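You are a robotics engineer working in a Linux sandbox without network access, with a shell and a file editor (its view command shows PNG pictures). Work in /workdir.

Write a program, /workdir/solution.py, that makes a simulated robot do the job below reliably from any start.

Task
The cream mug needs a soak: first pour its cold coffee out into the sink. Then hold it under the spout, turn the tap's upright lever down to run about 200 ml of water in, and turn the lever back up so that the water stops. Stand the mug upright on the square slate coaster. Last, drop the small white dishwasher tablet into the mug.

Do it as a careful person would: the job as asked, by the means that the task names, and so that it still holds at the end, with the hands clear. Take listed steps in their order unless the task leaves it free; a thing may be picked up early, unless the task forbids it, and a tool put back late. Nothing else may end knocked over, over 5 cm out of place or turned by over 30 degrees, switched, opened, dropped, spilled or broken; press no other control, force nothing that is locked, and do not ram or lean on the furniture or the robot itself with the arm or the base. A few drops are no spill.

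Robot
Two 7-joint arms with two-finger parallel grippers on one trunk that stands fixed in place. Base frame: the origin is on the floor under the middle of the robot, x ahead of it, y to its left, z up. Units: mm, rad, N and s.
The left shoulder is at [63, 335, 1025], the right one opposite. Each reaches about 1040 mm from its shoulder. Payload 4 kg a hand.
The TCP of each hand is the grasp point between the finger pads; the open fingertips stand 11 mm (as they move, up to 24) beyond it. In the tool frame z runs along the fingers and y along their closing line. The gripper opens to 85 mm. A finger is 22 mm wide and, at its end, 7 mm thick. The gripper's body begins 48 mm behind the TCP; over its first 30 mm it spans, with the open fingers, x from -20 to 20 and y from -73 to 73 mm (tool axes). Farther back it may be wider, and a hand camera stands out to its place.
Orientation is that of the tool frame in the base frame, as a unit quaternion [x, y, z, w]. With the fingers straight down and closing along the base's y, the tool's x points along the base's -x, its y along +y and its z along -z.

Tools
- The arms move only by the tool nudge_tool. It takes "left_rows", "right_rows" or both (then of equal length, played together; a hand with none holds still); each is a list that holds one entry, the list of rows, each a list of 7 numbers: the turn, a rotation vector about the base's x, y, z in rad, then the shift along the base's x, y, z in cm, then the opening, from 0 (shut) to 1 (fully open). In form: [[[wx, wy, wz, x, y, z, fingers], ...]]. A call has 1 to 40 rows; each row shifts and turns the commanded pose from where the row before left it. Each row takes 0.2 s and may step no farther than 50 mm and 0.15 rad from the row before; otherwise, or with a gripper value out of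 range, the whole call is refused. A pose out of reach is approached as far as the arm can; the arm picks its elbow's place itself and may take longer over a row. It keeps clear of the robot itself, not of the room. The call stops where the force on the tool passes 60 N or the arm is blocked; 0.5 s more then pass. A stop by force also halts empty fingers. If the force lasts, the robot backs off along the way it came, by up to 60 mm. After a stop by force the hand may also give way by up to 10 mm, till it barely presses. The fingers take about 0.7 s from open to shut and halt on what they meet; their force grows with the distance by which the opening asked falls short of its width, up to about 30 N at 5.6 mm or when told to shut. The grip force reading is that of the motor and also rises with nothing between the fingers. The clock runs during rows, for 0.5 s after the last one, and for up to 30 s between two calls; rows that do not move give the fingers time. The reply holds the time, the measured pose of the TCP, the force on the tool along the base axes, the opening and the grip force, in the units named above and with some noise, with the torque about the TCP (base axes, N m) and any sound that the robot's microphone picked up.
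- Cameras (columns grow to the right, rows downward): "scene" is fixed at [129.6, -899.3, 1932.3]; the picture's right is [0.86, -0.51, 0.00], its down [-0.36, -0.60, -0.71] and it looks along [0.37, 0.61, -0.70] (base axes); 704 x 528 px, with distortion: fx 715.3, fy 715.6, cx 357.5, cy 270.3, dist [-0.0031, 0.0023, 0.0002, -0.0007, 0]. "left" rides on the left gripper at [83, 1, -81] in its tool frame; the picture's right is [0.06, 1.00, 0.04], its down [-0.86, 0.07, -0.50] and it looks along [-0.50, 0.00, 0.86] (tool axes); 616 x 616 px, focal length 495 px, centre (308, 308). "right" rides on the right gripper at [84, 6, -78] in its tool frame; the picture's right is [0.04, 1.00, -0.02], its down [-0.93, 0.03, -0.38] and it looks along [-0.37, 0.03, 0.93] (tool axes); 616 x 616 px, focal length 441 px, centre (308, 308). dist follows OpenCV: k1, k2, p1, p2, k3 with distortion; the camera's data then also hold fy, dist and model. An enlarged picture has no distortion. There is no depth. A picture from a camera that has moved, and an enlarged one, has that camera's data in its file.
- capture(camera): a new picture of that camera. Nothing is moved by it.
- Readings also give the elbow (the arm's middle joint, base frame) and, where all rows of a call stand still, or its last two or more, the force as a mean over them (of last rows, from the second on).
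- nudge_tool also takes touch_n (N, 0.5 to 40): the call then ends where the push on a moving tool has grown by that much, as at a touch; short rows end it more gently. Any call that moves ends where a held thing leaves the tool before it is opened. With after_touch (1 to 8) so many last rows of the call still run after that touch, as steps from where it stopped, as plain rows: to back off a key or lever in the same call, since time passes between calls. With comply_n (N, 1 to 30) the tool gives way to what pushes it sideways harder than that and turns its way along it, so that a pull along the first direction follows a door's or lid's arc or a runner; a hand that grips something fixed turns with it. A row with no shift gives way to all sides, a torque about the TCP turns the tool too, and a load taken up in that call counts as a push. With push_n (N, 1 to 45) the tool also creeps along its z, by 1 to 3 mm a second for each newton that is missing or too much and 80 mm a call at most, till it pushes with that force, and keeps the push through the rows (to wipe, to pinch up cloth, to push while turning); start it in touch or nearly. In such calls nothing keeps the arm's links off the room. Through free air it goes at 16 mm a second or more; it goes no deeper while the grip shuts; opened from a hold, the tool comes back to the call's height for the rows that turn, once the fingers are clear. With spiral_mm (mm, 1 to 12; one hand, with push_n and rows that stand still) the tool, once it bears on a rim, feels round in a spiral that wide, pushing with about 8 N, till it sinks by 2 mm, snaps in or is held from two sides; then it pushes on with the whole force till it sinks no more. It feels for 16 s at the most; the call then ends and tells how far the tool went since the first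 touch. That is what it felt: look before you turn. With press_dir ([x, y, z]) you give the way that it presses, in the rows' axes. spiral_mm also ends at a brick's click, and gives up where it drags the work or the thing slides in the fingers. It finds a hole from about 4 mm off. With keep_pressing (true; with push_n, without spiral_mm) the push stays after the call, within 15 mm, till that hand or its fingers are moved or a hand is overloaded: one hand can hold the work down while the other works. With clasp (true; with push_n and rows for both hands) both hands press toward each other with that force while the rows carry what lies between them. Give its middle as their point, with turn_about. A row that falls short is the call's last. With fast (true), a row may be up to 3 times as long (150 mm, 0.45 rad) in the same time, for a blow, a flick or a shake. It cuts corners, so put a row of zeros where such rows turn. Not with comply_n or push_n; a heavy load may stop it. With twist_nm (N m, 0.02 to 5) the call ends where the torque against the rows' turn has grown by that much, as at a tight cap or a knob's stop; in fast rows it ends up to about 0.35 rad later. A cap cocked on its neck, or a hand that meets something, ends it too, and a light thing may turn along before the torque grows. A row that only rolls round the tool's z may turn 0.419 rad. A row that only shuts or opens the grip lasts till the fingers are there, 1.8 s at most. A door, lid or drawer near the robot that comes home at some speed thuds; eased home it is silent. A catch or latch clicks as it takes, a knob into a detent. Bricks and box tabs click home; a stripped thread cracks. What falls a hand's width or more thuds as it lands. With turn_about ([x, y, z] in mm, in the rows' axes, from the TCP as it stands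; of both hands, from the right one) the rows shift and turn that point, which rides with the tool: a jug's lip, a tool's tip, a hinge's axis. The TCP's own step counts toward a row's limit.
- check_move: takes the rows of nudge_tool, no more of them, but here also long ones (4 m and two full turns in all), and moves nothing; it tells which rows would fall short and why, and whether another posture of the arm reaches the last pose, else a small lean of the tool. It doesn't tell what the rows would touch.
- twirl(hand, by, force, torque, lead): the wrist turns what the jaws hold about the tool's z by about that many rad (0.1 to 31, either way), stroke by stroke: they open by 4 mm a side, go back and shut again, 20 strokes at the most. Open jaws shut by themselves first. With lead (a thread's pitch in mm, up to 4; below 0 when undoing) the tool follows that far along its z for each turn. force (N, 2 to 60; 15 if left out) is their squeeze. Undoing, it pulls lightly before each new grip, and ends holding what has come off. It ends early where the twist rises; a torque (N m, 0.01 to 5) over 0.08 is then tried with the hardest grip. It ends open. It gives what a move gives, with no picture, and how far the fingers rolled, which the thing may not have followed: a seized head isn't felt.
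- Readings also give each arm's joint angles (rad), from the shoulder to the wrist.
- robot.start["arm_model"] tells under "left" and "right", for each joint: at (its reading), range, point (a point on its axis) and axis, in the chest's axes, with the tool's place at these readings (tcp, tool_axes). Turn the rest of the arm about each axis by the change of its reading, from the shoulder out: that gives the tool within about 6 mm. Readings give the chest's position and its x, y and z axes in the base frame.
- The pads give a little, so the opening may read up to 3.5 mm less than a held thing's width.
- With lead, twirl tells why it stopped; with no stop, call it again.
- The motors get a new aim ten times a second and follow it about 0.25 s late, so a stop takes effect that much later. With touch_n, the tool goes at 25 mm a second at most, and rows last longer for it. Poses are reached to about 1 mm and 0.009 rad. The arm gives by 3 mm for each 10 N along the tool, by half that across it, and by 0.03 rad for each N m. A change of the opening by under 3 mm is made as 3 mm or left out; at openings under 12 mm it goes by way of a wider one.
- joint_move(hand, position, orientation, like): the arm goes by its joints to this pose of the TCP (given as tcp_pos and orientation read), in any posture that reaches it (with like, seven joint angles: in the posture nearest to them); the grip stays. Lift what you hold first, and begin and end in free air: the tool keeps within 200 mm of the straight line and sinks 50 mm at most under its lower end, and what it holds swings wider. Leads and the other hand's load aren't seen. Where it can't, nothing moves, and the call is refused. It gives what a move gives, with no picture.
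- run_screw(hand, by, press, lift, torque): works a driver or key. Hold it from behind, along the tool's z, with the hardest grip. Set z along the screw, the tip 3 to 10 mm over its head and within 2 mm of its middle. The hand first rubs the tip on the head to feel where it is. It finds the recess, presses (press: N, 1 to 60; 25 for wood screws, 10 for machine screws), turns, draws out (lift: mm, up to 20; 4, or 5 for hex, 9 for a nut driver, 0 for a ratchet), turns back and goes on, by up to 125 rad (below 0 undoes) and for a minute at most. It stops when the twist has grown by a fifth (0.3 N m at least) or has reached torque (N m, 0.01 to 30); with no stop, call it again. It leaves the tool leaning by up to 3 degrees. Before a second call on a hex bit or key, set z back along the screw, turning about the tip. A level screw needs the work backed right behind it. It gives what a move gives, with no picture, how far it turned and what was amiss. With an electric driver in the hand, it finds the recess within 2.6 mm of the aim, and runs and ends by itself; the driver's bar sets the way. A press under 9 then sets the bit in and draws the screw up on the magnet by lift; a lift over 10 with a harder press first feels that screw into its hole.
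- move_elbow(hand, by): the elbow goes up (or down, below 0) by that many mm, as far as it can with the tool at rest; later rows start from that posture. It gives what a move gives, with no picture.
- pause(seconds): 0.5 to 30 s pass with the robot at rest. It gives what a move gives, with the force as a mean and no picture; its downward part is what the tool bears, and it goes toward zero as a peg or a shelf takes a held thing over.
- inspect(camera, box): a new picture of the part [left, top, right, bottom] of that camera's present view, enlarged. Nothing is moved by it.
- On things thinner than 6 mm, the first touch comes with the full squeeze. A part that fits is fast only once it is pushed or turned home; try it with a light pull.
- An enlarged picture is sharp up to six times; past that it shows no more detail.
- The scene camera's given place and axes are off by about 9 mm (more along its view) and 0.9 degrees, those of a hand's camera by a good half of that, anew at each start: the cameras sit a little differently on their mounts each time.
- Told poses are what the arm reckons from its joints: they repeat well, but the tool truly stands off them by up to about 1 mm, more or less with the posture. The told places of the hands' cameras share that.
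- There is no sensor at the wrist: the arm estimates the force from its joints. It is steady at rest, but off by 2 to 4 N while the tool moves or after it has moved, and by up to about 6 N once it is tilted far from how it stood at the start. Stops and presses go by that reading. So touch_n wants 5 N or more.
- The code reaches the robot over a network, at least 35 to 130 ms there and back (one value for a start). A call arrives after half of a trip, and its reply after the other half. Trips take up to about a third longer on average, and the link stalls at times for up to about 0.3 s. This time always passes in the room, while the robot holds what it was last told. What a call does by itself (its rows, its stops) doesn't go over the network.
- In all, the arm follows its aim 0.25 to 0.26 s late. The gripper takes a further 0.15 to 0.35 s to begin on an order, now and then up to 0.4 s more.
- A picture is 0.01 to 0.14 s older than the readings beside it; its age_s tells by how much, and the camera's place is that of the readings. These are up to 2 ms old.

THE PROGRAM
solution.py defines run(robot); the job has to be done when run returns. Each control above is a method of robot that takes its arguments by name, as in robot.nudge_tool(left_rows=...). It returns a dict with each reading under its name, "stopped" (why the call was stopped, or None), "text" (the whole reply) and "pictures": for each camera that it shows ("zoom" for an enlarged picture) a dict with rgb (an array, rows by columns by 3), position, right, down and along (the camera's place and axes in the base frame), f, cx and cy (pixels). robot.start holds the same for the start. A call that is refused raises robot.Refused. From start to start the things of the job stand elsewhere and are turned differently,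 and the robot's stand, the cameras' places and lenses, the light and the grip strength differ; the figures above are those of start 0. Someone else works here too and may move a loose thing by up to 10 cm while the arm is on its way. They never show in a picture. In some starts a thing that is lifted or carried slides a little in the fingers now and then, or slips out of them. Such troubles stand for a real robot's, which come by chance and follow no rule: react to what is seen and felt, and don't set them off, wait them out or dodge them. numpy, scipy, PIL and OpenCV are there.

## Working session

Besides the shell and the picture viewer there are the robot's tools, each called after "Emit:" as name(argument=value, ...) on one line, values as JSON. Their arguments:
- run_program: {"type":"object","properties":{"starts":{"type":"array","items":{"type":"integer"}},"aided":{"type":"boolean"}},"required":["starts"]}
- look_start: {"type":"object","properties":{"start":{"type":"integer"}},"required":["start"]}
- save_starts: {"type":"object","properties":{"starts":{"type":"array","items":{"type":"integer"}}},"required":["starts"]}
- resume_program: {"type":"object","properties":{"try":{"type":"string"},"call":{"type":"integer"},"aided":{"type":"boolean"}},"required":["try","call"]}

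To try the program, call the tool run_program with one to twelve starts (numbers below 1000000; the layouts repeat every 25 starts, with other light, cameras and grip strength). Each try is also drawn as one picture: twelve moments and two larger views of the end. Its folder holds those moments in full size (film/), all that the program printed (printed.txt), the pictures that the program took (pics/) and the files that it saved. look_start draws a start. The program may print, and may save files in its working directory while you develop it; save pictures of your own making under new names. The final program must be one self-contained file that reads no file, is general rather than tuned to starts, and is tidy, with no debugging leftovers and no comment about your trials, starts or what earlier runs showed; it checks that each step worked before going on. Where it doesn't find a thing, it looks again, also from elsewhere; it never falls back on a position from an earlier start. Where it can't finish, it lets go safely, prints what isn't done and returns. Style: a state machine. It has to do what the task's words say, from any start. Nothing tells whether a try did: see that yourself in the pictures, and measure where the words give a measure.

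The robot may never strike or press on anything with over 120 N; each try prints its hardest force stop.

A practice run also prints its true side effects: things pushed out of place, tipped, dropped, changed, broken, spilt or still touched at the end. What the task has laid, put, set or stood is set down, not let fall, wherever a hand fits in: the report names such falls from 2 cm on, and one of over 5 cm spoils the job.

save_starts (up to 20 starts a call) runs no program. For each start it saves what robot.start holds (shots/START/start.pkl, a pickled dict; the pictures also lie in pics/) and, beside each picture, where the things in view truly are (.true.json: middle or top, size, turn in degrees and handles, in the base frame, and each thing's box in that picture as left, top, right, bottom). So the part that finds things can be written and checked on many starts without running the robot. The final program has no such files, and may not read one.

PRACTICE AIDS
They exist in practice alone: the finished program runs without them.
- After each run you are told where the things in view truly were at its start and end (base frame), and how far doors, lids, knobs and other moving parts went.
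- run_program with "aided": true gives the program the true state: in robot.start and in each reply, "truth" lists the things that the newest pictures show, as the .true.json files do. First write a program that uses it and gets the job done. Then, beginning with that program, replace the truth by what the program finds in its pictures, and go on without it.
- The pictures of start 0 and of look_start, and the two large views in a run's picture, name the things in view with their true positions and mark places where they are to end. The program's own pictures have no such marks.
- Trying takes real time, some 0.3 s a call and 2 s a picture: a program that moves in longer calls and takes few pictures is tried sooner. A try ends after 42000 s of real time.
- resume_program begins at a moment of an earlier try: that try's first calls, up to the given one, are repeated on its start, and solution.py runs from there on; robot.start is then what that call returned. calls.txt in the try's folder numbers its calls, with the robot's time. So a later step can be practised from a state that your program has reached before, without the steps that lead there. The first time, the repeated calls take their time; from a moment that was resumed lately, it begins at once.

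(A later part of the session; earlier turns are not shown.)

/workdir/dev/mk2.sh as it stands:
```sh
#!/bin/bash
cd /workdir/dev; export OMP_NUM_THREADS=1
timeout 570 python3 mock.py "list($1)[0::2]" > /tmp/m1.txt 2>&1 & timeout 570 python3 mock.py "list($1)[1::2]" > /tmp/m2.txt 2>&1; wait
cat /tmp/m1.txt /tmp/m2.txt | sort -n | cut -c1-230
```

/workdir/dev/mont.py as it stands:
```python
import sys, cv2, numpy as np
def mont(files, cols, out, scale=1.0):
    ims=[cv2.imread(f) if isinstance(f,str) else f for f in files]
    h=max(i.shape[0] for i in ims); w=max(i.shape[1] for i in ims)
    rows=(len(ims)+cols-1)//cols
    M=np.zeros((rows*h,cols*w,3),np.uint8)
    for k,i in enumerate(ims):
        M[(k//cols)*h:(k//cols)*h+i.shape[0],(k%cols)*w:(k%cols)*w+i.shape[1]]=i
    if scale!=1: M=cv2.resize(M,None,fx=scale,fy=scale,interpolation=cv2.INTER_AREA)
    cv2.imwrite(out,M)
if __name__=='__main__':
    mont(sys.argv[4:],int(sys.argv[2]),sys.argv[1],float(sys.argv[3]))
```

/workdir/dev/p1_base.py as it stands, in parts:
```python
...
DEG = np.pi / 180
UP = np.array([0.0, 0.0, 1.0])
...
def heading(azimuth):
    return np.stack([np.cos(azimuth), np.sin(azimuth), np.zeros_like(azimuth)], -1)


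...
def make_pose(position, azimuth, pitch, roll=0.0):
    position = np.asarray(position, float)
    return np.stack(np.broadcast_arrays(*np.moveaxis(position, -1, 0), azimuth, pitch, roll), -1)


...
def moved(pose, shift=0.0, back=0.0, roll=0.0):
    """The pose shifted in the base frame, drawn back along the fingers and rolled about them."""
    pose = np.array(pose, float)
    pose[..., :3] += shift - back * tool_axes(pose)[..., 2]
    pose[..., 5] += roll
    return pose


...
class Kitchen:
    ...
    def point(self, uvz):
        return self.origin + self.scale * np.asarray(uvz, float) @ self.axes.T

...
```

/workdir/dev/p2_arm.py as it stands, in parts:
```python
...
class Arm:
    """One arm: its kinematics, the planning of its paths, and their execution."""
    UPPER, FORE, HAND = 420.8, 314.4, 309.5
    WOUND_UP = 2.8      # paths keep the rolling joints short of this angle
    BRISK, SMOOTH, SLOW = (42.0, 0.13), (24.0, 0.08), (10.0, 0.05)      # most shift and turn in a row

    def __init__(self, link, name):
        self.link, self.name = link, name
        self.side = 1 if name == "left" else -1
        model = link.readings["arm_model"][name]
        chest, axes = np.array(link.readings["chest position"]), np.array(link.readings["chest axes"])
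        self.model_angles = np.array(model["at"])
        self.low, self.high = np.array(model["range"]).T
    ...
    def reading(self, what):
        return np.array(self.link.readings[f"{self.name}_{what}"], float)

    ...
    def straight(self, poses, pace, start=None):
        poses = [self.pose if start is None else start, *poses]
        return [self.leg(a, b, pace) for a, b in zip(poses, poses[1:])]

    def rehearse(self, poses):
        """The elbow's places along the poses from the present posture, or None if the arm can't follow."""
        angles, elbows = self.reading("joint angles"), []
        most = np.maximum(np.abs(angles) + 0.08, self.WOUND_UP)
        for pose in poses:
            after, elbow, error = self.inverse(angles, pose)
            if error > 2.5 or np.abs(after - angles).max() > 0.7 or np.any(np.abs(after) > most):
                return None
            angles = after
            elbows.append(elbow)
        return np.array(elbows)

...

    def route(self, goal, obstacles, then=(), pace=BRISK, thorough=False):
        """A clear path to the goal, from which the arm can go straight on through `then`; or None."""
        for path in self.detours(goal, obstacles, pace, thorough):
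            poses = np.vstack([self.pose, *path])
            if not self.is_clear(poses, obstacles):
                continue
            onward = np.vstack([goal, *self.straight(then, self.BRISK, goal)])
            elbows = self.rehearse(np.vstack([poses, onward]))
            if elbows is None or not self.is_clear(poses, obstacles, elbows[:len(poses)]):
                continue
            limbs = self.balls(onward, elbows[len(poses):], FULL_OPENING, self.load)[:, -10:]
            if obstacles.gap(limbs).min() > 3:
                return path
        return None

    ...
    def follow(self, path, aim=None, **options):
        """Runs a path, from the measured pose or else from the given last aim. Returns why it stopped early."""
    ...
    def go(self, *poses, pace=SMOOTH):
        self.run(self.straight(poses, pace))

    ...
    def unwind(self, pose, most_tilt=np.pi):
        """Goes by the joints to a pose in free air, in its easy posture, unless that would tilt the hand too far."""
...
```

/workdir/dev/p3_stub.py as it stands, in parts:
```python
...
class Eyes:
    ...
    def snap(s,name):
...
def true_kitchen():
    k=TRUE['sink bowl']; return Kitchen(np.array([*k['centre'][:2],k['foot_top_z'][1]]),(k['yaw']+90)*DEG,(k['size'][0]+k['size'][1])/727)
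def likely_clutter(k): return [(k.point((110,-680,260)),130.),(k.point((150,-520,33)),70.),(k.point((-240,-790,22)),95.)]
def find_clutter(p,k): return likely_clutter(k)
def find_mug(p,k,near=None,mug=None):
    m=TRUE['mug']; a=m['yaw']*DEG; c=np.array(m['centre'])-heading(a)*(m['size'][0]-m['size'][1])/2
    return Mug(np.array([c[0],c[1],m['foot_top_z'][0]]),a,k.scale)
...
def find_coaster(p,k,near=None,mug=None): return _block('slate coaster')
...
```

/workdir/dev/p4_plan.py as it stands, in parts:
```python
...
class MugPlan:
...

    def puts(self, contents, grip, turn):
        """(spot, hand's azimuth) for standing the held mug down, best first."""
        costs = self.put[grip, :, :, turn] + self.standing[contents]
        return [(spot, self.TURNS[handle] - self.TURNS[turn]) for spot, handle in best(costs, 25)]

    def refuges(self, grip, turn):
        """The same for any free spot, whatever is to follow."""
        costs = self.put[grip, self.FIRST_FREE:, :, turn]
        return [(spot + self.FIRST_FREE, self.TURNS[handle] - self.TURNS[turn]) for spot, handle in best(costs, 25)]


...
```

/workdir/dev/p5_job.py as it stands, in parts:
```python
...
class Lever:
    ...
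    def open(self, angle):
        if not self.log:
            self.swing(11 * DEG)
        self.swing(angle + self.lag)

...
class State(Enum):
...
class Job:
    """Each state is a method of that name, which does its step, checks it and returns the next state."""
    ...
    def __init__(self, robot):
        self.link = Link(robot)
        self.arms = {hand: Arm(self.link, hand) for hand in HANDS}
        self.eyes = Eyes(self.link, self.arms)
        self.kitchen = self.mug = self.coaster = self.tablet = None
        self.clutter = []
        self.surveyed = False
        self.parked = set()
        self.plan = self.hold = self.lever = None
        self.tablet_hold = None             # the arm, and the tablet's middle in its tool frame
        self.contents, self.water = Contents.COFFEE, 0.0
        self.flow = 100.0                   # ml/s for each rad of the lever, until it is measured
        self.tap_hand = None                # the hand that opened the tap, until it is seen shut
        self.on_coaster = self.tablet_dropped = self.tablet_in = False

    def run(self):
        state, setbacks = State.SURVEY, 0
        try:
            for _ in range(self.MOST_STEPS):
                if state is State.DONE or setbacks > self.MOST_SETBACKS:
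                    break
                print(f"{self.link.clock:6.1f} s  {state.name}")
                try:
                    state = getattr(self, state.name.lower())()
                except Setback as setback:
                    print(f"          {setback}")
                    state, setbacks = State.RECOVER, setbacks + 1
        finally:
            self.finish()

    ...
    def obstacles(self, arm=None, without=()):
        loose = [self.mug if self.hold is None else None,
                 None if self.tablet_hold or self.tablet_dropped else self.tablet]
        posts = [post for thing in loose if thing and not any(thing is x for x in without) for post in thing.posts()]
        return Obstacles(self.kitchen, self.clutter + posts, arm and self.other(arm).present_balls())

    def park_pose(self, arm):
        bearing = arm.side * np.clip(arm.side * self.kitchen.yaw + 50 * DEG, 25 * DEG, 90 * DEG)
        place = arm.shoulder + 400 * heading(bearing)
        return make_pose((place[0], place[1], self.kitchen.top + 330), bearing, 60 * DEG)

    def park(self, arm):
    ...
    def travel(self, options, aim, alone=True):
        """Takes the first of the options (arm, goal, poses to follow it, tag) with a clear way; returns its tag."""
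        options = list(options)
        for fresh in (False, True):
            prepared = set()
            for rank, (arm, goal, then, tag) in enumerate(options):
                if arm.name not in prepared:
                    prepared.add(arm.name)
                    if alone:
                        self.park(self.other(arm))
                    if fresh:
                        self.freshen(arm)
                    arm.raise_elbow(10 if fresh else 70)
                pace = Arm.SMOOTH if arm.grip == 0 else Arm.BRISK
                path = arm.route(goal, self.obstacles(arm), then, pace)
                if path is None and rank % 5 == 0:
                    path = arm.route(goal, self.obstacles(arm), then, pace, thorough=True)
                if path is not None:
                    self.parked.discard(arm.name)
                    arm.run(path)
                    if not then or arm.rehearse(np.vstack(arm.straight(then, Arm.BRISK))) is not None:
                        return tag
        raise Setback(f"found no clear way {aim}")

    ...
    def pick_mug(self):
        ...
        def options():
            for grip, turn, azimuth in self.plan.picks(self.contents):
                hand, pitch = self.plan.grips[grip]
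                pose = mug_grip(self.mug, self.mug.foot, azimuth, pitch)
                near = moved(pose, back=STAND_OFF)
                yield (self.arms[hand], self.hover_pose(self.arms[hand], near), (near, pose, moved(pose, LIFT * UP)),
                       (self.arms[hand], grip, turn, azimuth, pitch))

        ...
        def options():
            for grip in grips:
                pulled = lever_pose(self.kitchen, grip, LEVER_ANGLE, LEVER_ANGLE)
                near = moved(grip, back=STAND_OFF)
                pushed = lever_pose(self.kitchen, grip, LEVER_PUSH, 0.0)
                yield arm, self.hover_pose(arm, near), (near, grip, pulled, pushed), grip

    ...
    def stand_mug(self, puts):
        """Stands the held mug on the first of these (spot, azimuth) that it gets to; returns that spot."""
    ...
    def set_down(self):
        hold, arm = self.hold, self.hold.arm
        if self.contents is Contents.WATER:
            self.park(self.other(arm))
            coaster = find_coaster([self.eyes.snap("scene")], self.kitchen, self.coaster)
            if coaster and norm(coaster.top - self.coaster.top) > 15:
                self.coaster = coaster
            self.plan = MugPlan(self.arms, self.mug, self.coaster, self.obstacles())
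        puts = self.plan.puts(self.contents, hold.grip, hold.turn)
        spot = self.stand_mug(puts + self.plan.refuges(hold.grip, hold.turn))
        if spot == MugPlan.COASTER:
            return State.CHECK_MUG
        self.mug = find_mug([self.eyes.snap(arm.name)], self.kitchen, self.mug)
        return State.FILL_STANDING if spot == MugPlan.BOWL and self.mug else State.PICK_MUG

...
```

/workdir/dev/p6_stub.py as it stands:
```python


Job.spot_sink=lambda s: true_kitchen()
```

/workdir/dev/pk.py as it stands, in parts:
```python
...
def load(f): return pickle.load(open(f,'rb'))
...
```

```bash
cd /workdir/dev && python3 - <<'E'
p='/workdir/dev/p2_arm.py'; s=open(p).read()
s=s.replace('''    def rehearse(self, poses):''','''    def rehearse(self, poses, reserve=0.0):''')
s=s.replace('''        most = np.maximum(np.abs(angles) + 0.08, self.WOUND_UP)
''','''        most = np.maximum(np.abs(angles) + 0.08, self.high[0] - reserve)
''').replace('''    WOUND_UP = 2.8      # paths keep the rolling joints short of this angle
''','')
s=s.replace('''from the present posture, or None if the arm can't follow."""''','''from the present posture, or None if the arm can't follow.

        The reserve is the angle that the rolling joints are to keep from their stops.
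        """''')
s=s.replace('''pace=BRISK, thorough=False):''','''pace=BRISK, thorough=False, reserve=0.05):''').replace('''self.rehearse(np.vstack([poses, onward]))''','''self.rehearse(np.vstack([poses, onward]), reserve)''')
open(p,'w').write(s)
p='/workdir/dev/p5_job.py'; s=open(p).read()
s=s.replace('''enumerate(options):
                if arm.name not in prepared''','''enumerate(options if fresh else options[:4]):
                if arm.name not in prepared''')
s=s.replace('''                path = arm.route(goal, self.obstacles(arm), then, pace)
                if path is None and rank % 5 == 0:
                    path = arm.route(goal, self.obstacles(arm), then, pace, thorough=True)
''','''                reserve = 0.2 if fresh else 0.5
                path = arm.route(goal, self.obstacles(arm), then, pace, False, reserve)
                if path is None and rank % 5 == 0:
                    path = arm.route(goal, self.obstacles(arm), then, pace, True, reserve)
''')
s=s.replace('''        spot = self.stand_mug(puts + self.plan.refuges(hold.grip, hold.turn))
''','''        spot = self.stand_mug(puts or self.plan.refuges(hold.grip, hold.turn))
''').replace('''self.plan.puts(self.contents, hold.grip, hold.turn)''','''self.plan.puts(self.contents, hold.grip, hold.turn, leeway=1 + self.setbacks)''')
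s=s.replace('''        state, setbacks = State.SURVEY, 0
''','''        state = State.SURVEY
''').replace('''or setbacks > self.MOST''','''or self.setbacks > self.MOST''').replace('''state, setbacks = State.RECOVER, setbacks + 1''','''state, self.setbacks = State.RECOVER, self.setbacks + 1''').replace('''        self.surveyed = False
''','''        self.surveyed, self.setbacks = False, 0
''')
open(p,'w').write(s)
p='/workdir/dev/p4_plan.py'; s=open(p).read()
s=s.replace('''    def puts(self, contents, grip, turn):
        """(spot, hand's azimuth) for standing the held mug down, best first."""
        costs = self.put[grip, :, :, turn] + self.standing[contents]
''','''    def puts(self, contents, grip, turn, leeway):
        """(spot, hand's azimuth) for standing the held mug down: the best way, and those that cost little more."""
        costs = self.put[grip, :, :, turn] + self.standing[contents]
        costs[costs > costs.min() + leeway] = np.inf
''')
open(p,'w').write(s)
p='/workdir/dev/p3_stub.py'; s=open(p).read()
s=s.replace("(k.point((-240,-790,22)),95.)","(k.point((-240,-790,15)),80.)")
open(p,'w').write(s)
E
cat > build.sh <<'E'
#!/bin/bash
cd /workdir/dev
case $1 in
 aided) cat p1_base.py p2_arm.py p3_stub.py p4_plan.py p5_job.py p6_stub.py p7_debug.py > ../solution.py;;
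 debug) cat p1_base.py p2_arm.py p3_vision.py p4_plan.py p5_job.py p7_debug.py p8_vdebug.py > ../solution.py;;
 final) cat p1_base.py p2_arm.py p3_vision.py p4_plan.py p5_job.py > ../solution.py;;
esac
wc -l ../solution.py
E
chmod +x build.sh; ./build.sh aided; ./mk2.sh "range(25)"
```

```text
1585 ../solution.py
0 yaw 1 t 186 cpu 8 picks 2 jm 4 gap 27 short 0 water 196 right az 40 pitch 0   The job is done. []
1 yaw -1 t 224 cpu 17 picks 3 jm 4 gap 19 short 0 water 194 right az 40 pitch 0   The job is done. []
2 yaw -2 t 190 cpu 13 picks 2 jm 5 gap 28 short 0 water 194 right az 43 pitch 0   The job is done. []
3 yaw 6 t 180 cpu 5 picks 2 jm 4 gap 25 short 0 water 191 right az 31 pitch 0   The job is done. []
4 yaw 2 t 236 cpu 13 picks 3 jm 5 gap 27 short 2 water 195 right az 37 pitch 0   The job is done. []
5 yaw 40 t 174 cpu 18 picks 2 jm 2 gap 19 short 0 water 194 left az 34 pitch 20   The job is done. []
6 yaw 43 t 249 cpu 47 picks 3 jm 5 gap 22 short 0 water 194 left az 40 pitch 15   The job is done. []
7 yaw 47 t 186 cpu 12 picks 2 jm 4 gap 19 short 1 water 196 left az 31 pitch 15   The job is done. []
8 yaw 7 t 217 cpu 12 picks 3 jm 4 gap 27 short 0 water 196 right az 31 pitch 0   The job is done. []
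9 yaw 43 t 238 cpu 9 picks 4 jm 4 gap 23 short 0 water 159 left az 40 pitch 0  STAND The job is done. []
10 yaw -2 t 230 cpu 24 picks 3 jm 5 gap 27 short 0 water 195 right az 43 pitch 0   The job is done. []
11 yaw 49 t 215 cpu 17 picks 3 jm 4 gap 22 short 2 water 196 left az 40 pitch 15   The job is done. []
12 yaw -38 t 278 cpu 24 picks 4 jm 6 gap 19 short 0 water 195 right az 46 pitch 5   The job is done. []
13 yaw -5 t 264 cpu 34 picks 4 jm 5 gap 24 short 0 water 191 right az 43 pitch 0   The job is done. []
14 yaw 1 t 188 cpu 9 picks 2 jm 4 gap 27 short 0 water 191 right az 40 pitch 0   The job is done. []
15 yaw 6 t 188 cpu 9 picks 2 jm 4 gap 4 short 0 water 191 right az 31 pitch 0   The job is done. []
16 yaw 41 t 189 cpu 14 picks 2 jm 4 gap 20 short 1 water 191 left az 31 pitch 20   The job is done. []
17 yaw 1 t 237 cpu 16 picks 3 jm 5 gap 19 short 0 water 194 right az 37 pitch 0   The job is done. []
18 yaw 5 t 220 cpu 13 picks 3 jm 5 gap 27 short 0 water 195 right az 34 pitch 0   The job is done. []
19 yaw 3 t 234 cpu 14 picks 3 jm 5 gap 16 short 0 water 194 right az 43 pitch 0   The job is done. []
20 yaw -7 t 200 cpu 18 picks 2 jm 5 gap 21 short 2 water 196 right az 46 pitch 5   The job is done. []
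21 yaw 5 t 230 cpu 15 picks 3 jm 6 gap 17 short 0 water 194 right az 40 pitch 0   The job is done. []
22 yaw 1 t 239 cpu 23 picks 4 jm 4 gap 19 short 0 water 194 right az 43 pitch 0   The job is done. []
23 yaw 52 t 256 cpu 20 picks 4 jm 4 gap -1 short 0 water 153 left az 43 pitch 5  STAND The job is done. []
24 yaw 43 t 176 cpu 10 picks 2 jm 4 gap 19 short 0 water 194 left az 31 pitch 20   The job is done. []
```

Emit:
run_program(starts=[0], aided=true)

```text
start 0: the program ran to its end; ended at 406 s after 196 calls; force stops 0; side effects: none; picture: runs/009_start0/film.png
truly, at the start (base frame, mm): mug middle [538.0, -272.0, 937.0], turned -64.0 degrees; sink bowl middle [758.0, 3.0, 735.0], turned -89.0 degrees; slate coaster middle [690.0, -335.0, 893.0], turned -96.0 degrees; dishwasher tablet middle [610.0, -476.0, 898.0], turned -59.0 degrees; dishwasher power button middle [473.0, -444.0, 753.0], slid to -0.0 (shut 0.0, open 2.0); dishwasher program dial middle [465.0, -503.0, 759.0], turned to 0.0 degrees (shut 0.0, open 240.0)
truly, at the end (base frame, mm): mug middle [701.0, -349.0, 943.0], turned -50.0 degrees; sink bowl middle [758.0, 3.0, 735.0], turned -89.0 degrees; slate coaster middle [689.0, -334.0, 893.0], turned -96.0 degrees; dishwasher tablet middle [691.0, -339.0, 911.0], turned -87.0 degrees; dishwasher tablet tray middle [542.0, -782.0, 900.0], turned -116.0 degrees
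truly, parts that move: dishwasher power button slides from 0 (shut) to 2 (open) mm: -0 at the start, -0 to -0 on the way, -0 at the end; dishwasher program dial turns from 0 (shut) to 240 (open) degrees: 0 at the start, 0 to 0 on the way, 0 at the end; tap spout turns from 0 (shut) to 60 (open) degrees: 0 at the start, 0 to 0 on the way, -0 at the end; kettle lid turns from 0 (shut) to 82 (open) degrees: -0 at the start, -0 to -0 on the way, -0 at the end; kettle switch turns from 0 (shut) to 14 (open) degrees: -0 at the start, -0 to -0 on the way, -0 at the end; tap lever turns from 0 (shut) to 40 (open) degrees: 0 at the start, 0 to 22.7 on the way, 0.1 at the end
az -51 pitch 30 err 1.4 q [ 0.7  1.  -0.2  0.9  0.3  0.2 -0.1]
            held: rim [ 689. -335. 1028.] true [925.0, 1030.0] 6
            !! 321.4 nudge_tool stopped in row 6 (left hand): the force on the tool changed by as much as was asked; the commanded pose now lies on the row's line, as far along as the tool got
 325.5 s  CHECK_MUG
            to a viewpoint: left #0/20 at [-133. -280.  194.] az -48 pitch 40 err 0.5 q [ 0.7  0.8 -0.2  1.   0.2  0.5 -0.1]
 326.9 s  PICK_MUG
            to the mug: left #0/12 at [-158. -239.  172.] az -51 pitch 20 err 0.7 q [ 0.7  0.6 -0.   1.6  0.3 -0.3 -0.2]
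            held: rim [ 699. -344.  989.] true [896.0, 989.0] 0
            !! 342.1 nudge_tool stops so far: 1
            !! 342.1 nudge_tool stopped in row 6 (left hand): the arm was blocked; the commanded pose is now the measured one
          the left arm stopped: stopped in row 6 (left hand): the arm was blocked; the commanded pose is now the measured one
 342.1 s  RECOVER
 343.5 s  CARRY_MUG
            held: rim [ 700. -343.  990.] true [894.0, 992.0] 2
 343.5 s  SET_DOWN
            !! 347.6 nudge_tool stops so far: 2
            !! 347.6 nudge_tool stopped in row 4 (left hand): the arm was blocked; the commanded pose is now the measured one
          the left arm stopped: stopped in row 4 (left hand): the arm was blocked; the commanded pose is now the measured one
 347.6 s  RECOVER
 347.6 s  CARRY_MUG
            held: rim [ 689. -335.  994.] true [895.0, 993.0] 2
 347.6 s  SET_DOWN
            to stand the mug down: left #0/25 at [ -77. -340.  104.] az -51 pitch 20 err 6.8 q [ 0.7  1.  -0.1  1.1  0.3 -0.2 -0.2]
            held: rim [ 690. -334. 1020.] true [931.0, 1025.0] 0
            !! 357.0 nudge_tool stopped in row 13 (left hand): the force on the tool changed by as much as was asked; the commanded pose now lies on the row's line, as far along as the tool got
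 360.7 s  CHECK_MUG
            to a viewpoint: left #0/20 at [-133. -280.  195.] az -48 pitch 40 err 0.7 q [ 0.7  0.8 -0.1  1.   0.2  0.5 -0.1]
 362.4 s  PICK_TABLET
            to the tablet: right #0/7 at [-159. -485.  180.] az 30 pitch 90 err 0.3 q [-0.4  0.7 -0.2  0.9  0.1  1.6  0.7]
 387.8 s  DROP_TABLET
            over the mug: right #0/10 at [ -81. -343.  147.] az -1 pitch 75 err 0.6 q [-0.1  0.6 -0.1  1.1  0.1  1.2 -0.1]
 400.6 s  CHECK_MUG
            to a viewpoint: right #0/20 at [-176. -327.  198.] az -1 pitch 50 err 0.2 q [-0.1  0.1 -0.1  1.9  0.1  0.5 -0.1]
The job is done.
```

```bash
cd /workdir/runs/009_start0 && cut -c1-175 printed.txt | head -130; ls | head -80 | tr '\n' ' '
```

```text
   0.0 s  SURVEY
            to a viewpoint: left #0/10 at [-221.  109.  380.] az -26 pitch 30 err 1.3 q [-0.3 -0.1 -0.6  1.8 -0.3  0.5  0.3]
            to a viewpoint: right #0/10 at [-240.  -86.  384.] az 24 pitch 40 err 1.2 q [-0.4 -0.1 -0.8  1.5 -0.   0.8 -0. ]
            to a viewpoint: right #0/20 at [-233. -388.  313.] az 12 pitch 40 err 1.1 q [-0.4 -0.1 -0.   1.8 -0.7  0.8  1. ]
            to a viewpoint: right #0/20 at [-229. -483.  348.] az -20 pitch 50 err 0.5 q [-0.6 -0.  -0.3  1.5  0.   1.  -0.1]
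  39.4 s  PICK_MUG
            to the mug: left #0/12 at [-322. -154.  187.] az -51 pitch 30 err 0.5 q [ 1.4  0.3  0.6  2.   0.7 -0.2 -0.8]
            held: rim [ 530. -255.  983.] true [890.0, 983.0] 0
  63.4 s  CARRY_MUG
            held: rim [ 529. -255. 1021.] true [927.0, 1022.0] 1
  63.4 s  POUR
            over the bowl: left #0/40 at [-50. -41.  70.] az -45 pitch 30 err 0.9 q [ 0.2  0.7 -0.2  1.7  0.9 -0.3 -0.5]
            held: rim [711. -39. 986.] true [886.0, 986.0] 3
  87.8 s  CARRY_MUG
            held: rim [711. -39. 986.] true [886.0, 986.0] 3
  87.8 s  FILL
            under the spout: left #0/22 at [33.  3. 20.] az -15 pitch 30 err 0.9 q [ 0.8  0.9  0.5  1.5 -0.  -0.3 -0.4]
            to the lever: right #0/15 at [ 111. -168.  189.] az 40 pitch 0 err 1.0 q [ 0.1  0.9  0.4  1.3 -2.3  1.2  2.3]
            lever 0.0 [233.1 -66.2 137.5]
            held: rim [792.   5. 938.] true [837.0, 937.0] 3
            swing t 109.3 aim 11.0 angle 4.8 F [25.3  6.9  0.6] w 13.3
            swing t 110.9 aim 32.2 angle 24.2 F [24.3  6.4  4.4] w 12.7
            swing t 115.9 aim -10.0 angle -2.3 F [-37.6  -3.   -1. ] w 11.2
            swing t 116.9 aim -2.3 angle -2.3 F [-0.4  4.2 -1.2] w 11.2
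            flow 94 swept*flow 203
            held: rim [792.   6. 937.] true [837.0, 937.0] 3
          the mug holds 155 ml
            held: rim [792.   6. 937.] true [837.0, 937.0] 3
            swing t 121.7 aim 15.9 angle 9.0 F [30.2 10.6 -1. ] w 10.8
            swing t 124.8 aim -8.9 angle -1.3 F [-36.9  -1.9   0.2] w 11.2
            swing t 125.5 aim -10.9 angle -2.9 F [-39.8  -2.4   1. ] w 11.2
            swing t 126.3 aim -12.9 angle -4.6 F [-42.5  -1.7   1.1] w 11.2
            swing t 127.3 aim -4.6 angle -4.6 F [-0.2  6.5  0.5] w 11.2
            flow 94 swept*flow 248
            held: rim [792.   5. 937.] true [837.0, 936.0] 3
          the mug holds 284 ml
            lever 0.0 [233.  -64.5 138. ]
 136.4 s  CARRY_MUG
            held: rim [792.   5. 937.] true [837.0, 936.0] 3
 136.4 s  POUR
            over the bowl: left #0/40 at [-50. -40.  71.] az -45 pitch 30 err 0.6 q [ 0.2  0.7 -0.2  1.7  0.8 -0.3 -0.5]
            held: rim [711. -39. 988.] true [887.0, 987.0] 3
 174.6 s  CARRY_MUG
            held: rim [711. -39. 988.] true [887.0, 987.0] 3
 174.6 s  FILL
            under the spout: left #0/22 at [33.  3. 20.] az -15 pitch 30 err 0.5 q [ 0.8  0.9  0.5  1.5 -0.  -0.2 -0.4]
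            to the lever: right #0/15 at [ 112. -168.  188.] az 40 pitch 0 err 1.2 q [ 0.2  1.   0.4  1.4 -2.3  1.2  2.3]
            lever 0.0 [233.1 -66.2 137.5]
            held: rim [792.   5. 938.] true [837.0, 937.0] 3
            swing t 194.3 aim 11.0 angle 5.7 F [25.5  7.2  2.5] w 12.7
            swing t 195.8 aim 31.3 angle 24.3 F [24.6  5.4  4.8] w 12.3
            swing t 201.4 aim -9.0 angle -0.9 F [-36.6  -3.6   1.5] w 11.2
            swing t 202.2 aim -11.0 angle -2.3 F [-39.5  -4.4   1.7] w 11.2
            swing t 203.2 aim -2.3 angle -2.3 F [3.5 4.2 0.5] w 11.2
            flow 85 swept*flow 208
            held: rim [793.   5. 937.] true [836.0, 936.0] 3
          the mug holds 232 ml
            lever 0.0 [233.  -64.5 138. ]
 212.1 s  CARRY_MUG
            held: rim [793.   5. 937.] true [836.0, 936.0] 3
 212.1 s  POUR
            over the bowl: left #0/40 at [-50. -39.  70.] az -45 pitch 30 err 0.8 q [ 0.2  0.7 -0.3  1.7  0.8 -0.3 -0.5]
            held: rim [710. -39. 987.] true [884.0, 993.0] 8
 250.3 s  CARRY_MUG
            held: rim [710. -39. 987.] true [884.0, 993.0] 8
 250.3 s  FILL
            under the spout: left #0/22 at [33.  3. 21.] az -15 pitch 30 err 0.6 q [ 0.8  0.9  0.5  1.5 -0.1 -0.3 -0.4]
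            to the lever: right #0/15 at [ 112. -168.  189.] az 40 pitch 0 err 1.1 q [ 0.2  1.   0.4  1.3 -2.3  1.2  2.3]
            lever 0.0 [233.1 -66.2 137.5]
            held: rim [793.   6. 938.] true [836.0, 945.0] 8
            swing t 269.9 aim 11.0 angle 5.7 F [26.   6.2  0.6] w 12.7
            swing t 271.5 aim 31.3 angle 24.8 F [25.6  3.6  3.2] w 12.3
            swing t 276.9 aim -8.5 angle 0.0 F [-36.5  -3.7   0.6] w 11.2
            swing t 277.8 aim -10.5 angle -1.8 F [-37.2  -3.7   0.4] w 11.2
            swing t 278.6 aim -12.5 angle -3.2 F [-39.8  -3.    0.4] w 11.2
            swing t 279.6 aim -3.2 angle -3.2 F [6.9 5.9 0. ] w 11.2
            flow 81 swept*flow 197
            held: rim [792.   5. 937.] true [834.0, 944.0] 8
          the mug holds 188 ml
            lever 0.1 [233.  -64.5 138. ]
 288.2 s  CARRY_MUG
            held: rim [793.   5. 938.] true [835.0, 944.0] 8
 288.2 s  SET_DOWN
            to stand the mug down: left #0/8 at [ -77. -340.  112.] az -51 pitch 30 err 1.4 q [ 0.7  1.  -0.2  0.9  0.3  0.2 -0.1]
            held: rim [ 689. -335. 1028.] true [925.0, 1030.0] 6
            !! 321.4 nudge_tool stopped in row 6 (left hand): the force on the tool changed by as much as was asked; the commanded pose now lies on the row's line, as far alon
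 325.5 s  CHECK_MUG
            to a viewpoint: left #0/20 at [-133. -280.  194.] az -48 pitch 40 err 0.5 q [ 0.7  0.8 -0.2  1.   0.2  0.5 -0.1]
 326.9 s  PICK_MUG
            to the mug: left #0/12 at [-158. -239.  172.] az -51 pitch 20 err 0.7 q [ 0.7  0.6 -0.   1.6  0.3 -0.3 -0.2]
            held: rim [ 699. -344.  989.] true [896.0, 989.0] 0
            !! 342.1 nudge_tool stops so far: 1
            !! 342.1 nudge_tool stopped in row 6 (left hand): the arm was blocked; the commanded pose is now the measured one
          the left arm stopped: stopped in row 6 (left hand): the arm was blocked; the commanded pose is now the measured one
 342.1 s  RECOVER
 343.5 s  CARRY_MUG
            held: rim [ 700. -343.  990.] true [894.0, 992.0] 2
 343.5 s  SET_DOWN
            !! 347.6 nudge_tool stops so far: 2
            !! 347.6 nudge_tool stopped in row 4 (left hand): the arm was blocked; the commanded pose is now the measured one
          the left arm stopped: stopped in row 4 (left hand): the arm was blocked; the commanded pose is now the measured one
 347.6 s  RECOVER
 347.6 s  CARRY_MUG
            held: rim [ 689. -335.  994.] true [895.0, 993.0] 2
 347.6 s  SET_DOWN
            to stand the mug down: left #0/25 at [ -77. -340.  104.] az -51 pitch 20 err 6.8 q [ 0.7  1.  -0.1  1.1  0.3 -0.2 -0.2]
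            held: rim [ 690. -334. 1020.] true [931.0, 1025.0] 0
            !! 357.0 nudge_tool stopped in row 13 (left hand): the force on the tool changed by as much as was asked; the commanded pose now lies on the row's line, as far alo
 360.7 s  CHECK_MUG
            to a viewpoint: left #0/20 at [-133. -280.  195.] az -48 pitch 40 err 0.7 q [ 0.7  0.8 -0.1  1.   0.2  0.5 -0.1]
 362.4 s  PICK_TABLET
            to the tablet: right #0/7 at [-159. -485.  180.] az 30 pitch 90 err 0.3 q [-0.4  0.7 -0.2  0.9  0.1  1.6  0.7]
 387.8 s  DROP_TABLET
            over the mug: right #0/10 at [ -81. -343.  147.] az -1 pitch 75 err 0.6 q [-0.1  0.6 -0.1  1.1  0.1  1.2 -0.1]
 400.6 s  CHECK_MUG
            to a viewpoint: right #0/20 at [-176. -327.  198.] az -1 pitch 50 err 0.2 q [-0.1  0.1 -0.1  1.9  0.1  0.5 -0.1]
The job is done.
calls.txt film film.png pics printed.txt s01_left_survey-look_at.pkl s02_left_survey-calibrate.pkl s03_right_survey-look_at.pkl s04_right_survey-calibrate.pkl s05_right_survey-scan-look_at.pkl s06_right_survey-scan-look_at.pkl s07_scene_survey.pkl s08_left_pick_mug.pkl s09_left_pick_mug.pkl s10_left_pick_mug-watch_hold.pkl s11_left_carry_mug-watch_hold.pkl s12_left_pour-watch_hold.pkl s13_left_carry_mug-watch_hold.pkl s14_right_fill-take_lever.pkl s15_right_fill-take_lever.pkl s16_left_fill-watch_hold.pkl s17_left_fill-watch_hold.pkl s18_left_fill-watch_hold.pkl s19_left_fill-watch_hold.pkl s20_right_fill-leave_lever.pkl s21_left_carry_mug-watch_hold.pkl s22_left_pour-watch_hold.pkl s23_left_carry_mug-watch_hold.pkl s24_right_fill-take_lever.pkl s25_right_fill-take_lever.pkl s26_left_fill-watch_hold.pkl s27_left_fill-watch_hold.pkl s28_right_fill-leave_lever.pkl s29_left_carry_mug-watch_hold.pkl s30_left_pour-watch_hold.pkl s31_left_carry_mug-watch_hold.pkl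 s32_right_fill-take_lever.pkl s33_right_fill-take_lever.pkl s34_left_fill-watch_hold.pkl s35_left_fill-watch_hold.pkl s36_right_fill-leave_lever.pkl s37_left_carry_mug-watch_hold.pkl s38_scene_set_down.pkl s39_left_set_down-stand_mug-watch_hold.pkl s40_left_check_mug-look_at.pkl s41_left_pick_mug.pkl s42_left_pick_mug.pkl s43_left_pick_mug-watch_hold.pkl s44_left_carry_mug-watch_hold.pkl s45_scene_set_down.pkl s46_left_carry_mug-watch_hold.pkl s47_scene_set_down.pkl s48_left_set_down-stand_mug-watch_hold.pkl s49_left_check_mug-look_at.pkl s50_right_pick_tablet.pkl s51_right_pick_tablet.pkl s52_right_drop_tablet.pkl s53_scene_drop_tablet.pkl s54_right_check_mug-look_at.pkl solution.py start.pkl 
```

View /workdir/runs/009_start0/film.png

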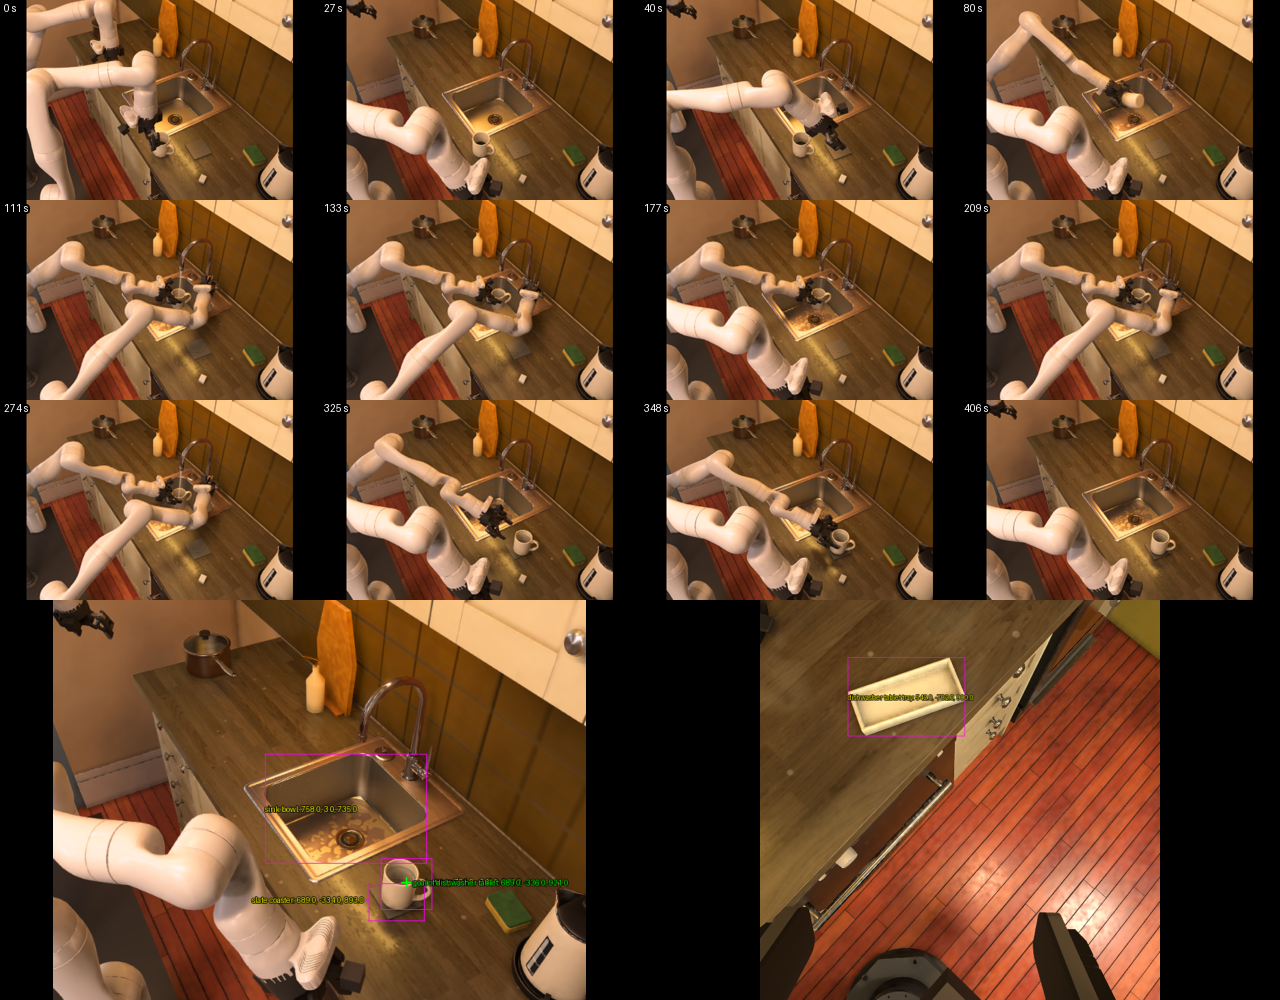

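```bash
cd /workdir/runs/009_start0 && ls -l --time-style=full-iso start.pkl s54* film.png | awk '{print $7,$9}'; awk '$0 ~ /33[4-9]\.|34[0-9]\.|35[0-7]\./' calls.txt | cut -c1-260 | tail -22; python3 - <<'E'
import pickle,glob
for n in (43,44,46,48):
    d=pickle.load(open(glob.glob(f's{n}_*')[0],'rb'))['state']
    print(n,{k:v for k,v in d.items() if k.startswith('left') or k=='right_elbow'})
E
```

```text
00:00:00.000000000 film.png
23:00:53.190806170 s54_right_check_mug-look_at.pkl
22:36:15.317729153 start.pkl
157 334.1 s nudge_tool
158 337.9 s nudge_tool
159 339.7 s nudge_tool
160 339.8 s capture
161 342.1 s nudge_tool
162 343.5 s nudge_tool
163 343.6 s capture
164 343.7 s capture
165 347.6 s nudge_tool
166 347.7 s capture
167 347.8 s capture
168 351.3 s nudge_tool
169 351.4 s capture
170 353.7 s nudge_tool
171 357.0 s nudge_tool
43 {'left_tcp_pos': [696.7, -342.1, 961.2], 'left_orientation': [0.742, -0.349, 0.518, 0.243], 'left_wrist_force': [3.2, 0.9, -2.4], 'left_torque': [-0.41, 0.22, -0.14], 'left_opening': 75.7, 'left_gripper_force': 29.5, 'left_joint angles': [0.74, 1.065, -0.093, 1.051, 0.309, -0.192, -0.195], 'left_elbow': [334.9, 86.1, 1229.0], 'right_elbow': [13.0, -284.1, 1440.1], "left joints allow a turn about the tool's z of": [6.109, -6.109], 'left_mean force': [3.25, 0.94, -2.4]}
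44 {'left_tcp_pos': [697.1, -340.7, 962.5], 'left_orientation': [0.754, -0.349, 0.504, 0.236], 'left_wrist_force': [2.4, 1.1, -6.2], 'left_torque': [-0.21, 0.02, 0.05], 'left_opening': 75.7, 'left_gripper_force': 30.1, 'left_joint angles': [0.735, 1.056, -0.113, 1.025, 0.311, -0.115, -0.19], 'left_elbow': [335.2, 88.0, 1232.0], 'right_elbow': [13.0, -284.1, 1440.1], "left joints allow a turn about the tool's z of": [6.109, -6.109], 'left_mean force': [2.39, 1.07, -6.66]}
46 {'left_tcp_pos': [686.0, -332.1, 966.1], 'left_orientation': [0.756, -0.349, 0.502, 0.235], 'left_wrist_force': [1.8, 0.5, -9.0], 'left_torque': [-0.21, 0.0, 0.08], 'left_opening': 75.7, 'left_gripper_force': 29.7, 'left_joint angles': [0.744, 1.016, -0.093, 1.098, 0.288, -0.147, -0.188], 'left_elbow': [327.0, 92.0, 1246.9], 'right_elbow': [13.0, -284.1, 1440.1], "left joints allow a turn about the tool's z of": [6.109, -6.109], 'left_mean force': [2.39, 1.07, -6.66]}
48 {'left_tcp_pos': [687.8, -332.6, 992.4], 'left_orientation': [0.745, -0.346, 0.518, 0.24], 'left_wrist_force': [3.7, -0.6, -9.8], 'left_torque': [-0.4, 0.05, -0.18], 'left_opening': 75.7, 'left_gripper_force': 29.5, 'left_joint angles': [0.747, 0.99, -0.084, 1.105, 0.281, -0.168, -0.185], 'left_elbow': [322.1, 95.0, 1256.1], 'right_elbow': [13.0, -284.1, 1440.1], "left joints allow a turn about the tool's z of": [6.109, -6.109], 'left_mean force': [2.39, 1.07, -6.66]}
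```

```bash
cd /workdir/dev && cat > pk.py <<'E'
import sys,pickle,cv2,glob
from mont import mont
def load(f): return pickle.load(open(f,'rb'))
def rd(r): return glob.glob(f'/workdir/runs/{int(r):03d}_*')[0]
def get(r,n): return load(glob.glob(f'{rd(r)}/s{int(n):02d}_*.pkl')[0])
if __name__=='__main__':
    ims=[]; r=sys.argv[1]
    for n in sys.argv[4:]:
        if ':' in n: r,n=n.split(':')
        i=get(r,n)['pic']['rgb'][...,::-1].copy(); cv2.putText(i,f'{r}:{n}',(5,22),0,0.8,(255,255,0),2); ims.append(i)
    mont(ims,int(sys.argv[2]),'/workdir/dev/m.png',float(sys.argv[3]))
E
python3 pk.py 9 4 0.62 1 2 3 5 6 8 9 10 12 14 15 17 19 27 35 44
```

```text
(no output)
```

View /workdir/dev/m.png

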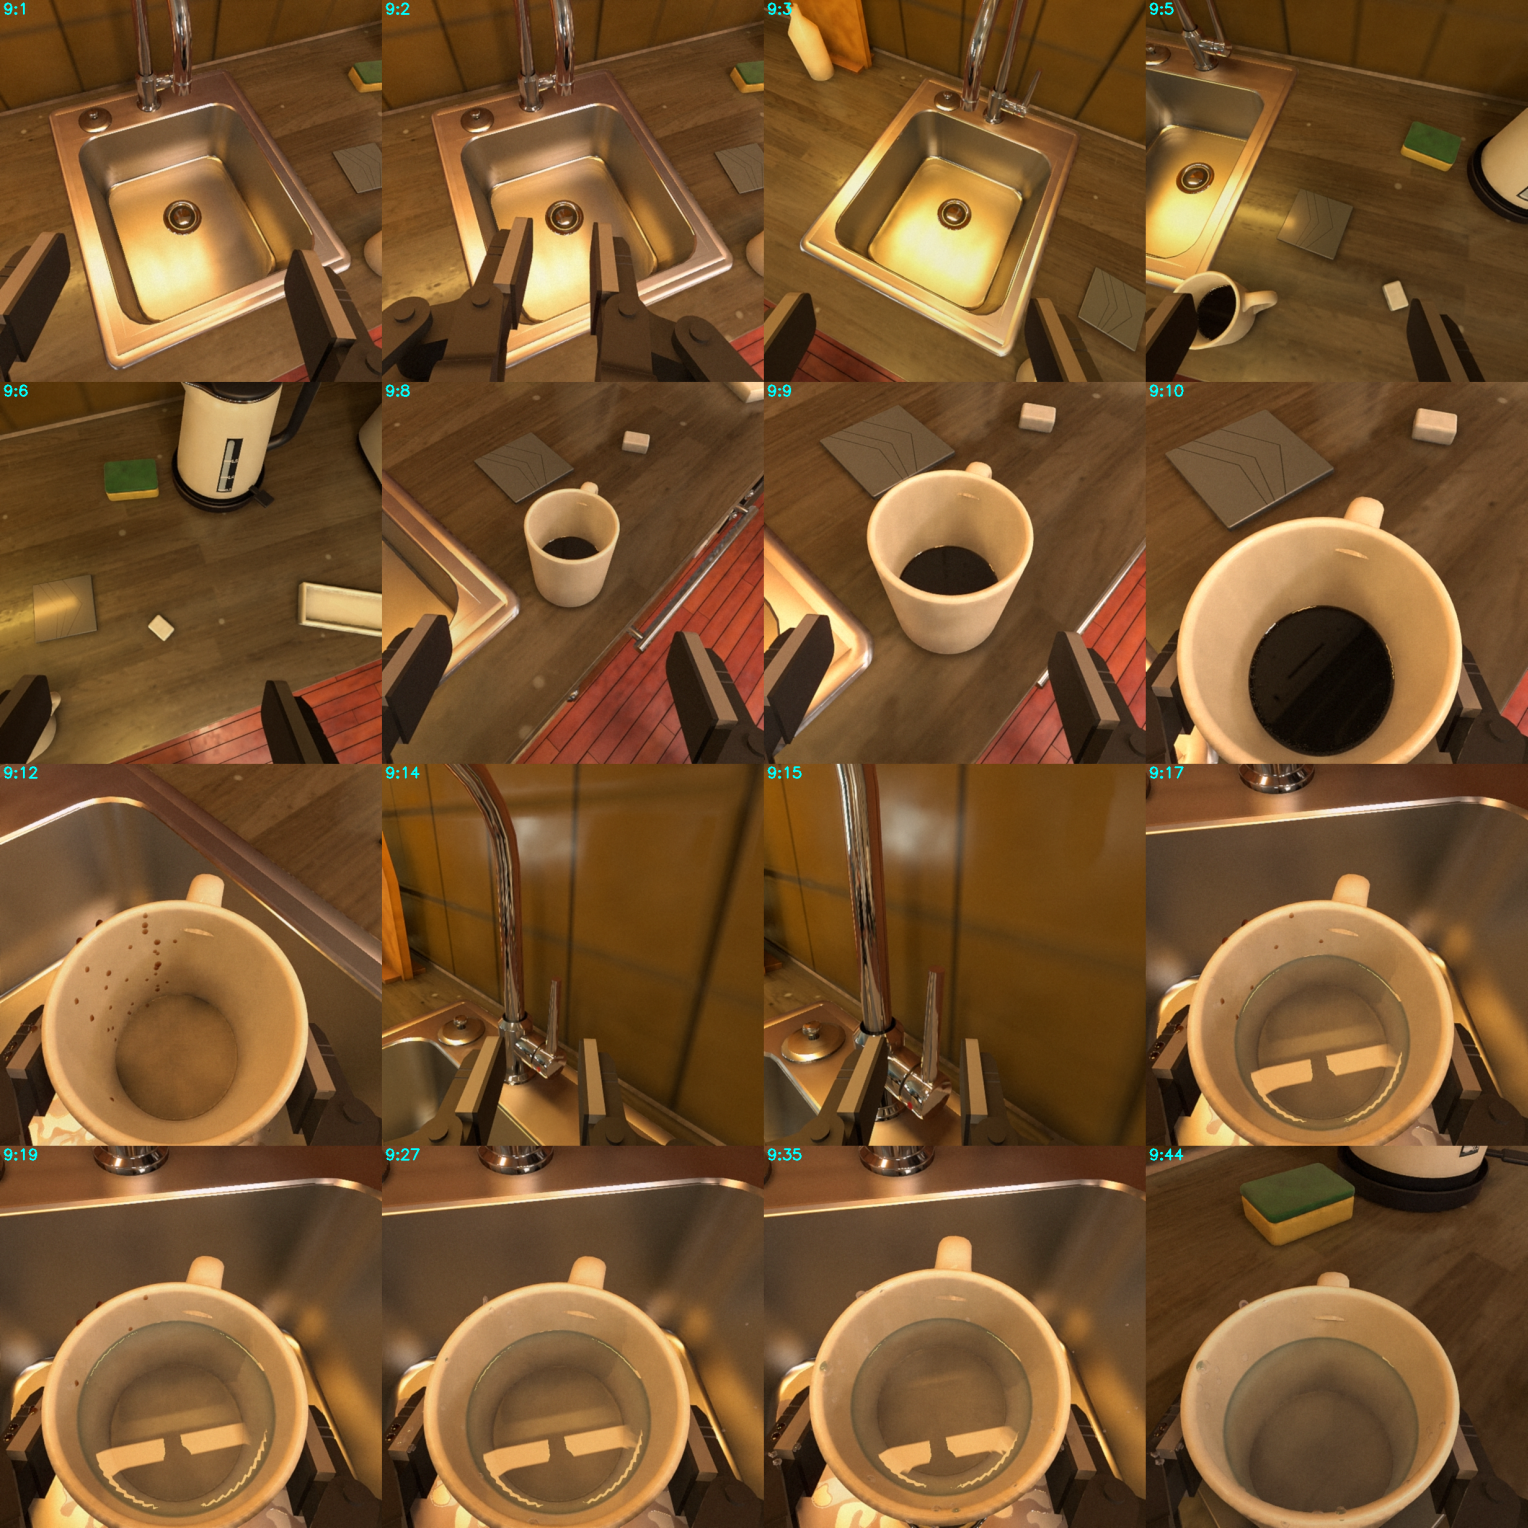

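```bash
cd /workdir/runs/009_start0 && python3 - <<'E'
import glob,os,pickle
t0=os.path.getmtime('start.pkl')
print(' '.join(f"{f[:3]}:{os.path.getmtime(f)-t0:.0f}/{pickle.load(open(f,'rb'))['state']['time_s']:.0f}" for f in sorted(glob.glob('s??_*.pkl'))))
E
cd /workdir/dev; cat > e6.py <<'E'

def run(robot):
    j=Job(robot); j.kitchen=k=true_kitchen(); j.clutter=likely_clutter(k)
    for arm in j.arms.values():
        arm.unwind(j.park_pose(arm)); j.parked.add(arm.name)
    j.eyes.snap('scene')
    j.mug=find_mug([],k); j.coaster=find_coaster([],k); j.surveyed=True
    a=j.arms['left']
    def test(rs,pitch):
        for r in rs:
            p=a.shoulder+r*heading(-42*DEG); p[2]=k.top+150; p=make_pose(p,-42*DEG,pitch*DEG)
            s0=a.follow(a.straight([p],Arm.SMOOTH)); e0=a.tcp-p[:3]
            p=moved(p,38*UP); s=a.follow(a.straight([p],Arm.SLOW))
            print(r,pitch,'err',e0,a.tcp-p[:3],bool(s0),bool(s),'F',a.reading('wrist_force'),'q',(a.reading('joint angles')*100).round(), 't',j.link.clock)
            a.follow(a.straight([moved(p,back=100)],Arm.SMOOTH))
    p=a.shoulder+700*heading(-42*DEG); p[2]=k.top+250; a.run(a.route(make_pose(p,-42*DEG,10*DEG),j.obstacles(a))); j.parked.discard('left')
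    test((930,980,1010,1030),5)
    j.park(a); j.pick_mug()
    p=a.pose; p[2]=k.top+190; a.go(p)
    test((850,880,910,940,970,1000),20)
E
cat p1_base.py p2_arm.py p3_stub.py p4_plan.py p5_job.py p6_stub.py p7_debug.py e6.py > ../solution.py
```

```text
s01:27/20 s02:30/22 s03:43/31 s04:47/33 s05:54/37 s06:58/39 s07:59/39 s08:81/53 s09:85/55 s10:96/62 s11:101/63 s12:247/88 s13:248/88 s14:278/99 s15:283/101 s16:300/106 s17:370/118 s18:371/118 s19:415/129 s20:426/133 s21:435/136 s22:708/175 s23:710/175 s24:732/184 s25:737/186 s26:751/191 s27:817/205 s28:826/209 s29:834/212 s30:1043/250 s31:1044/250 s32:1069/260 s33:1073/262 s34:1087/267 s35:1162/281 s36:1173/285 s37:1181/288 s38:1232/308 s39:1271/318 s40:1305/327 s41:1313/331 s42:1318/333 s43:1332/340 s44:1344/344 s45:1345/344 s46:1358/348 s47:1359/348 s48:1372/351 s49:1397/362 s50:1424/377 s51:1428/379 s52:1457/393 s53:1458/393 s54:1478/402
```

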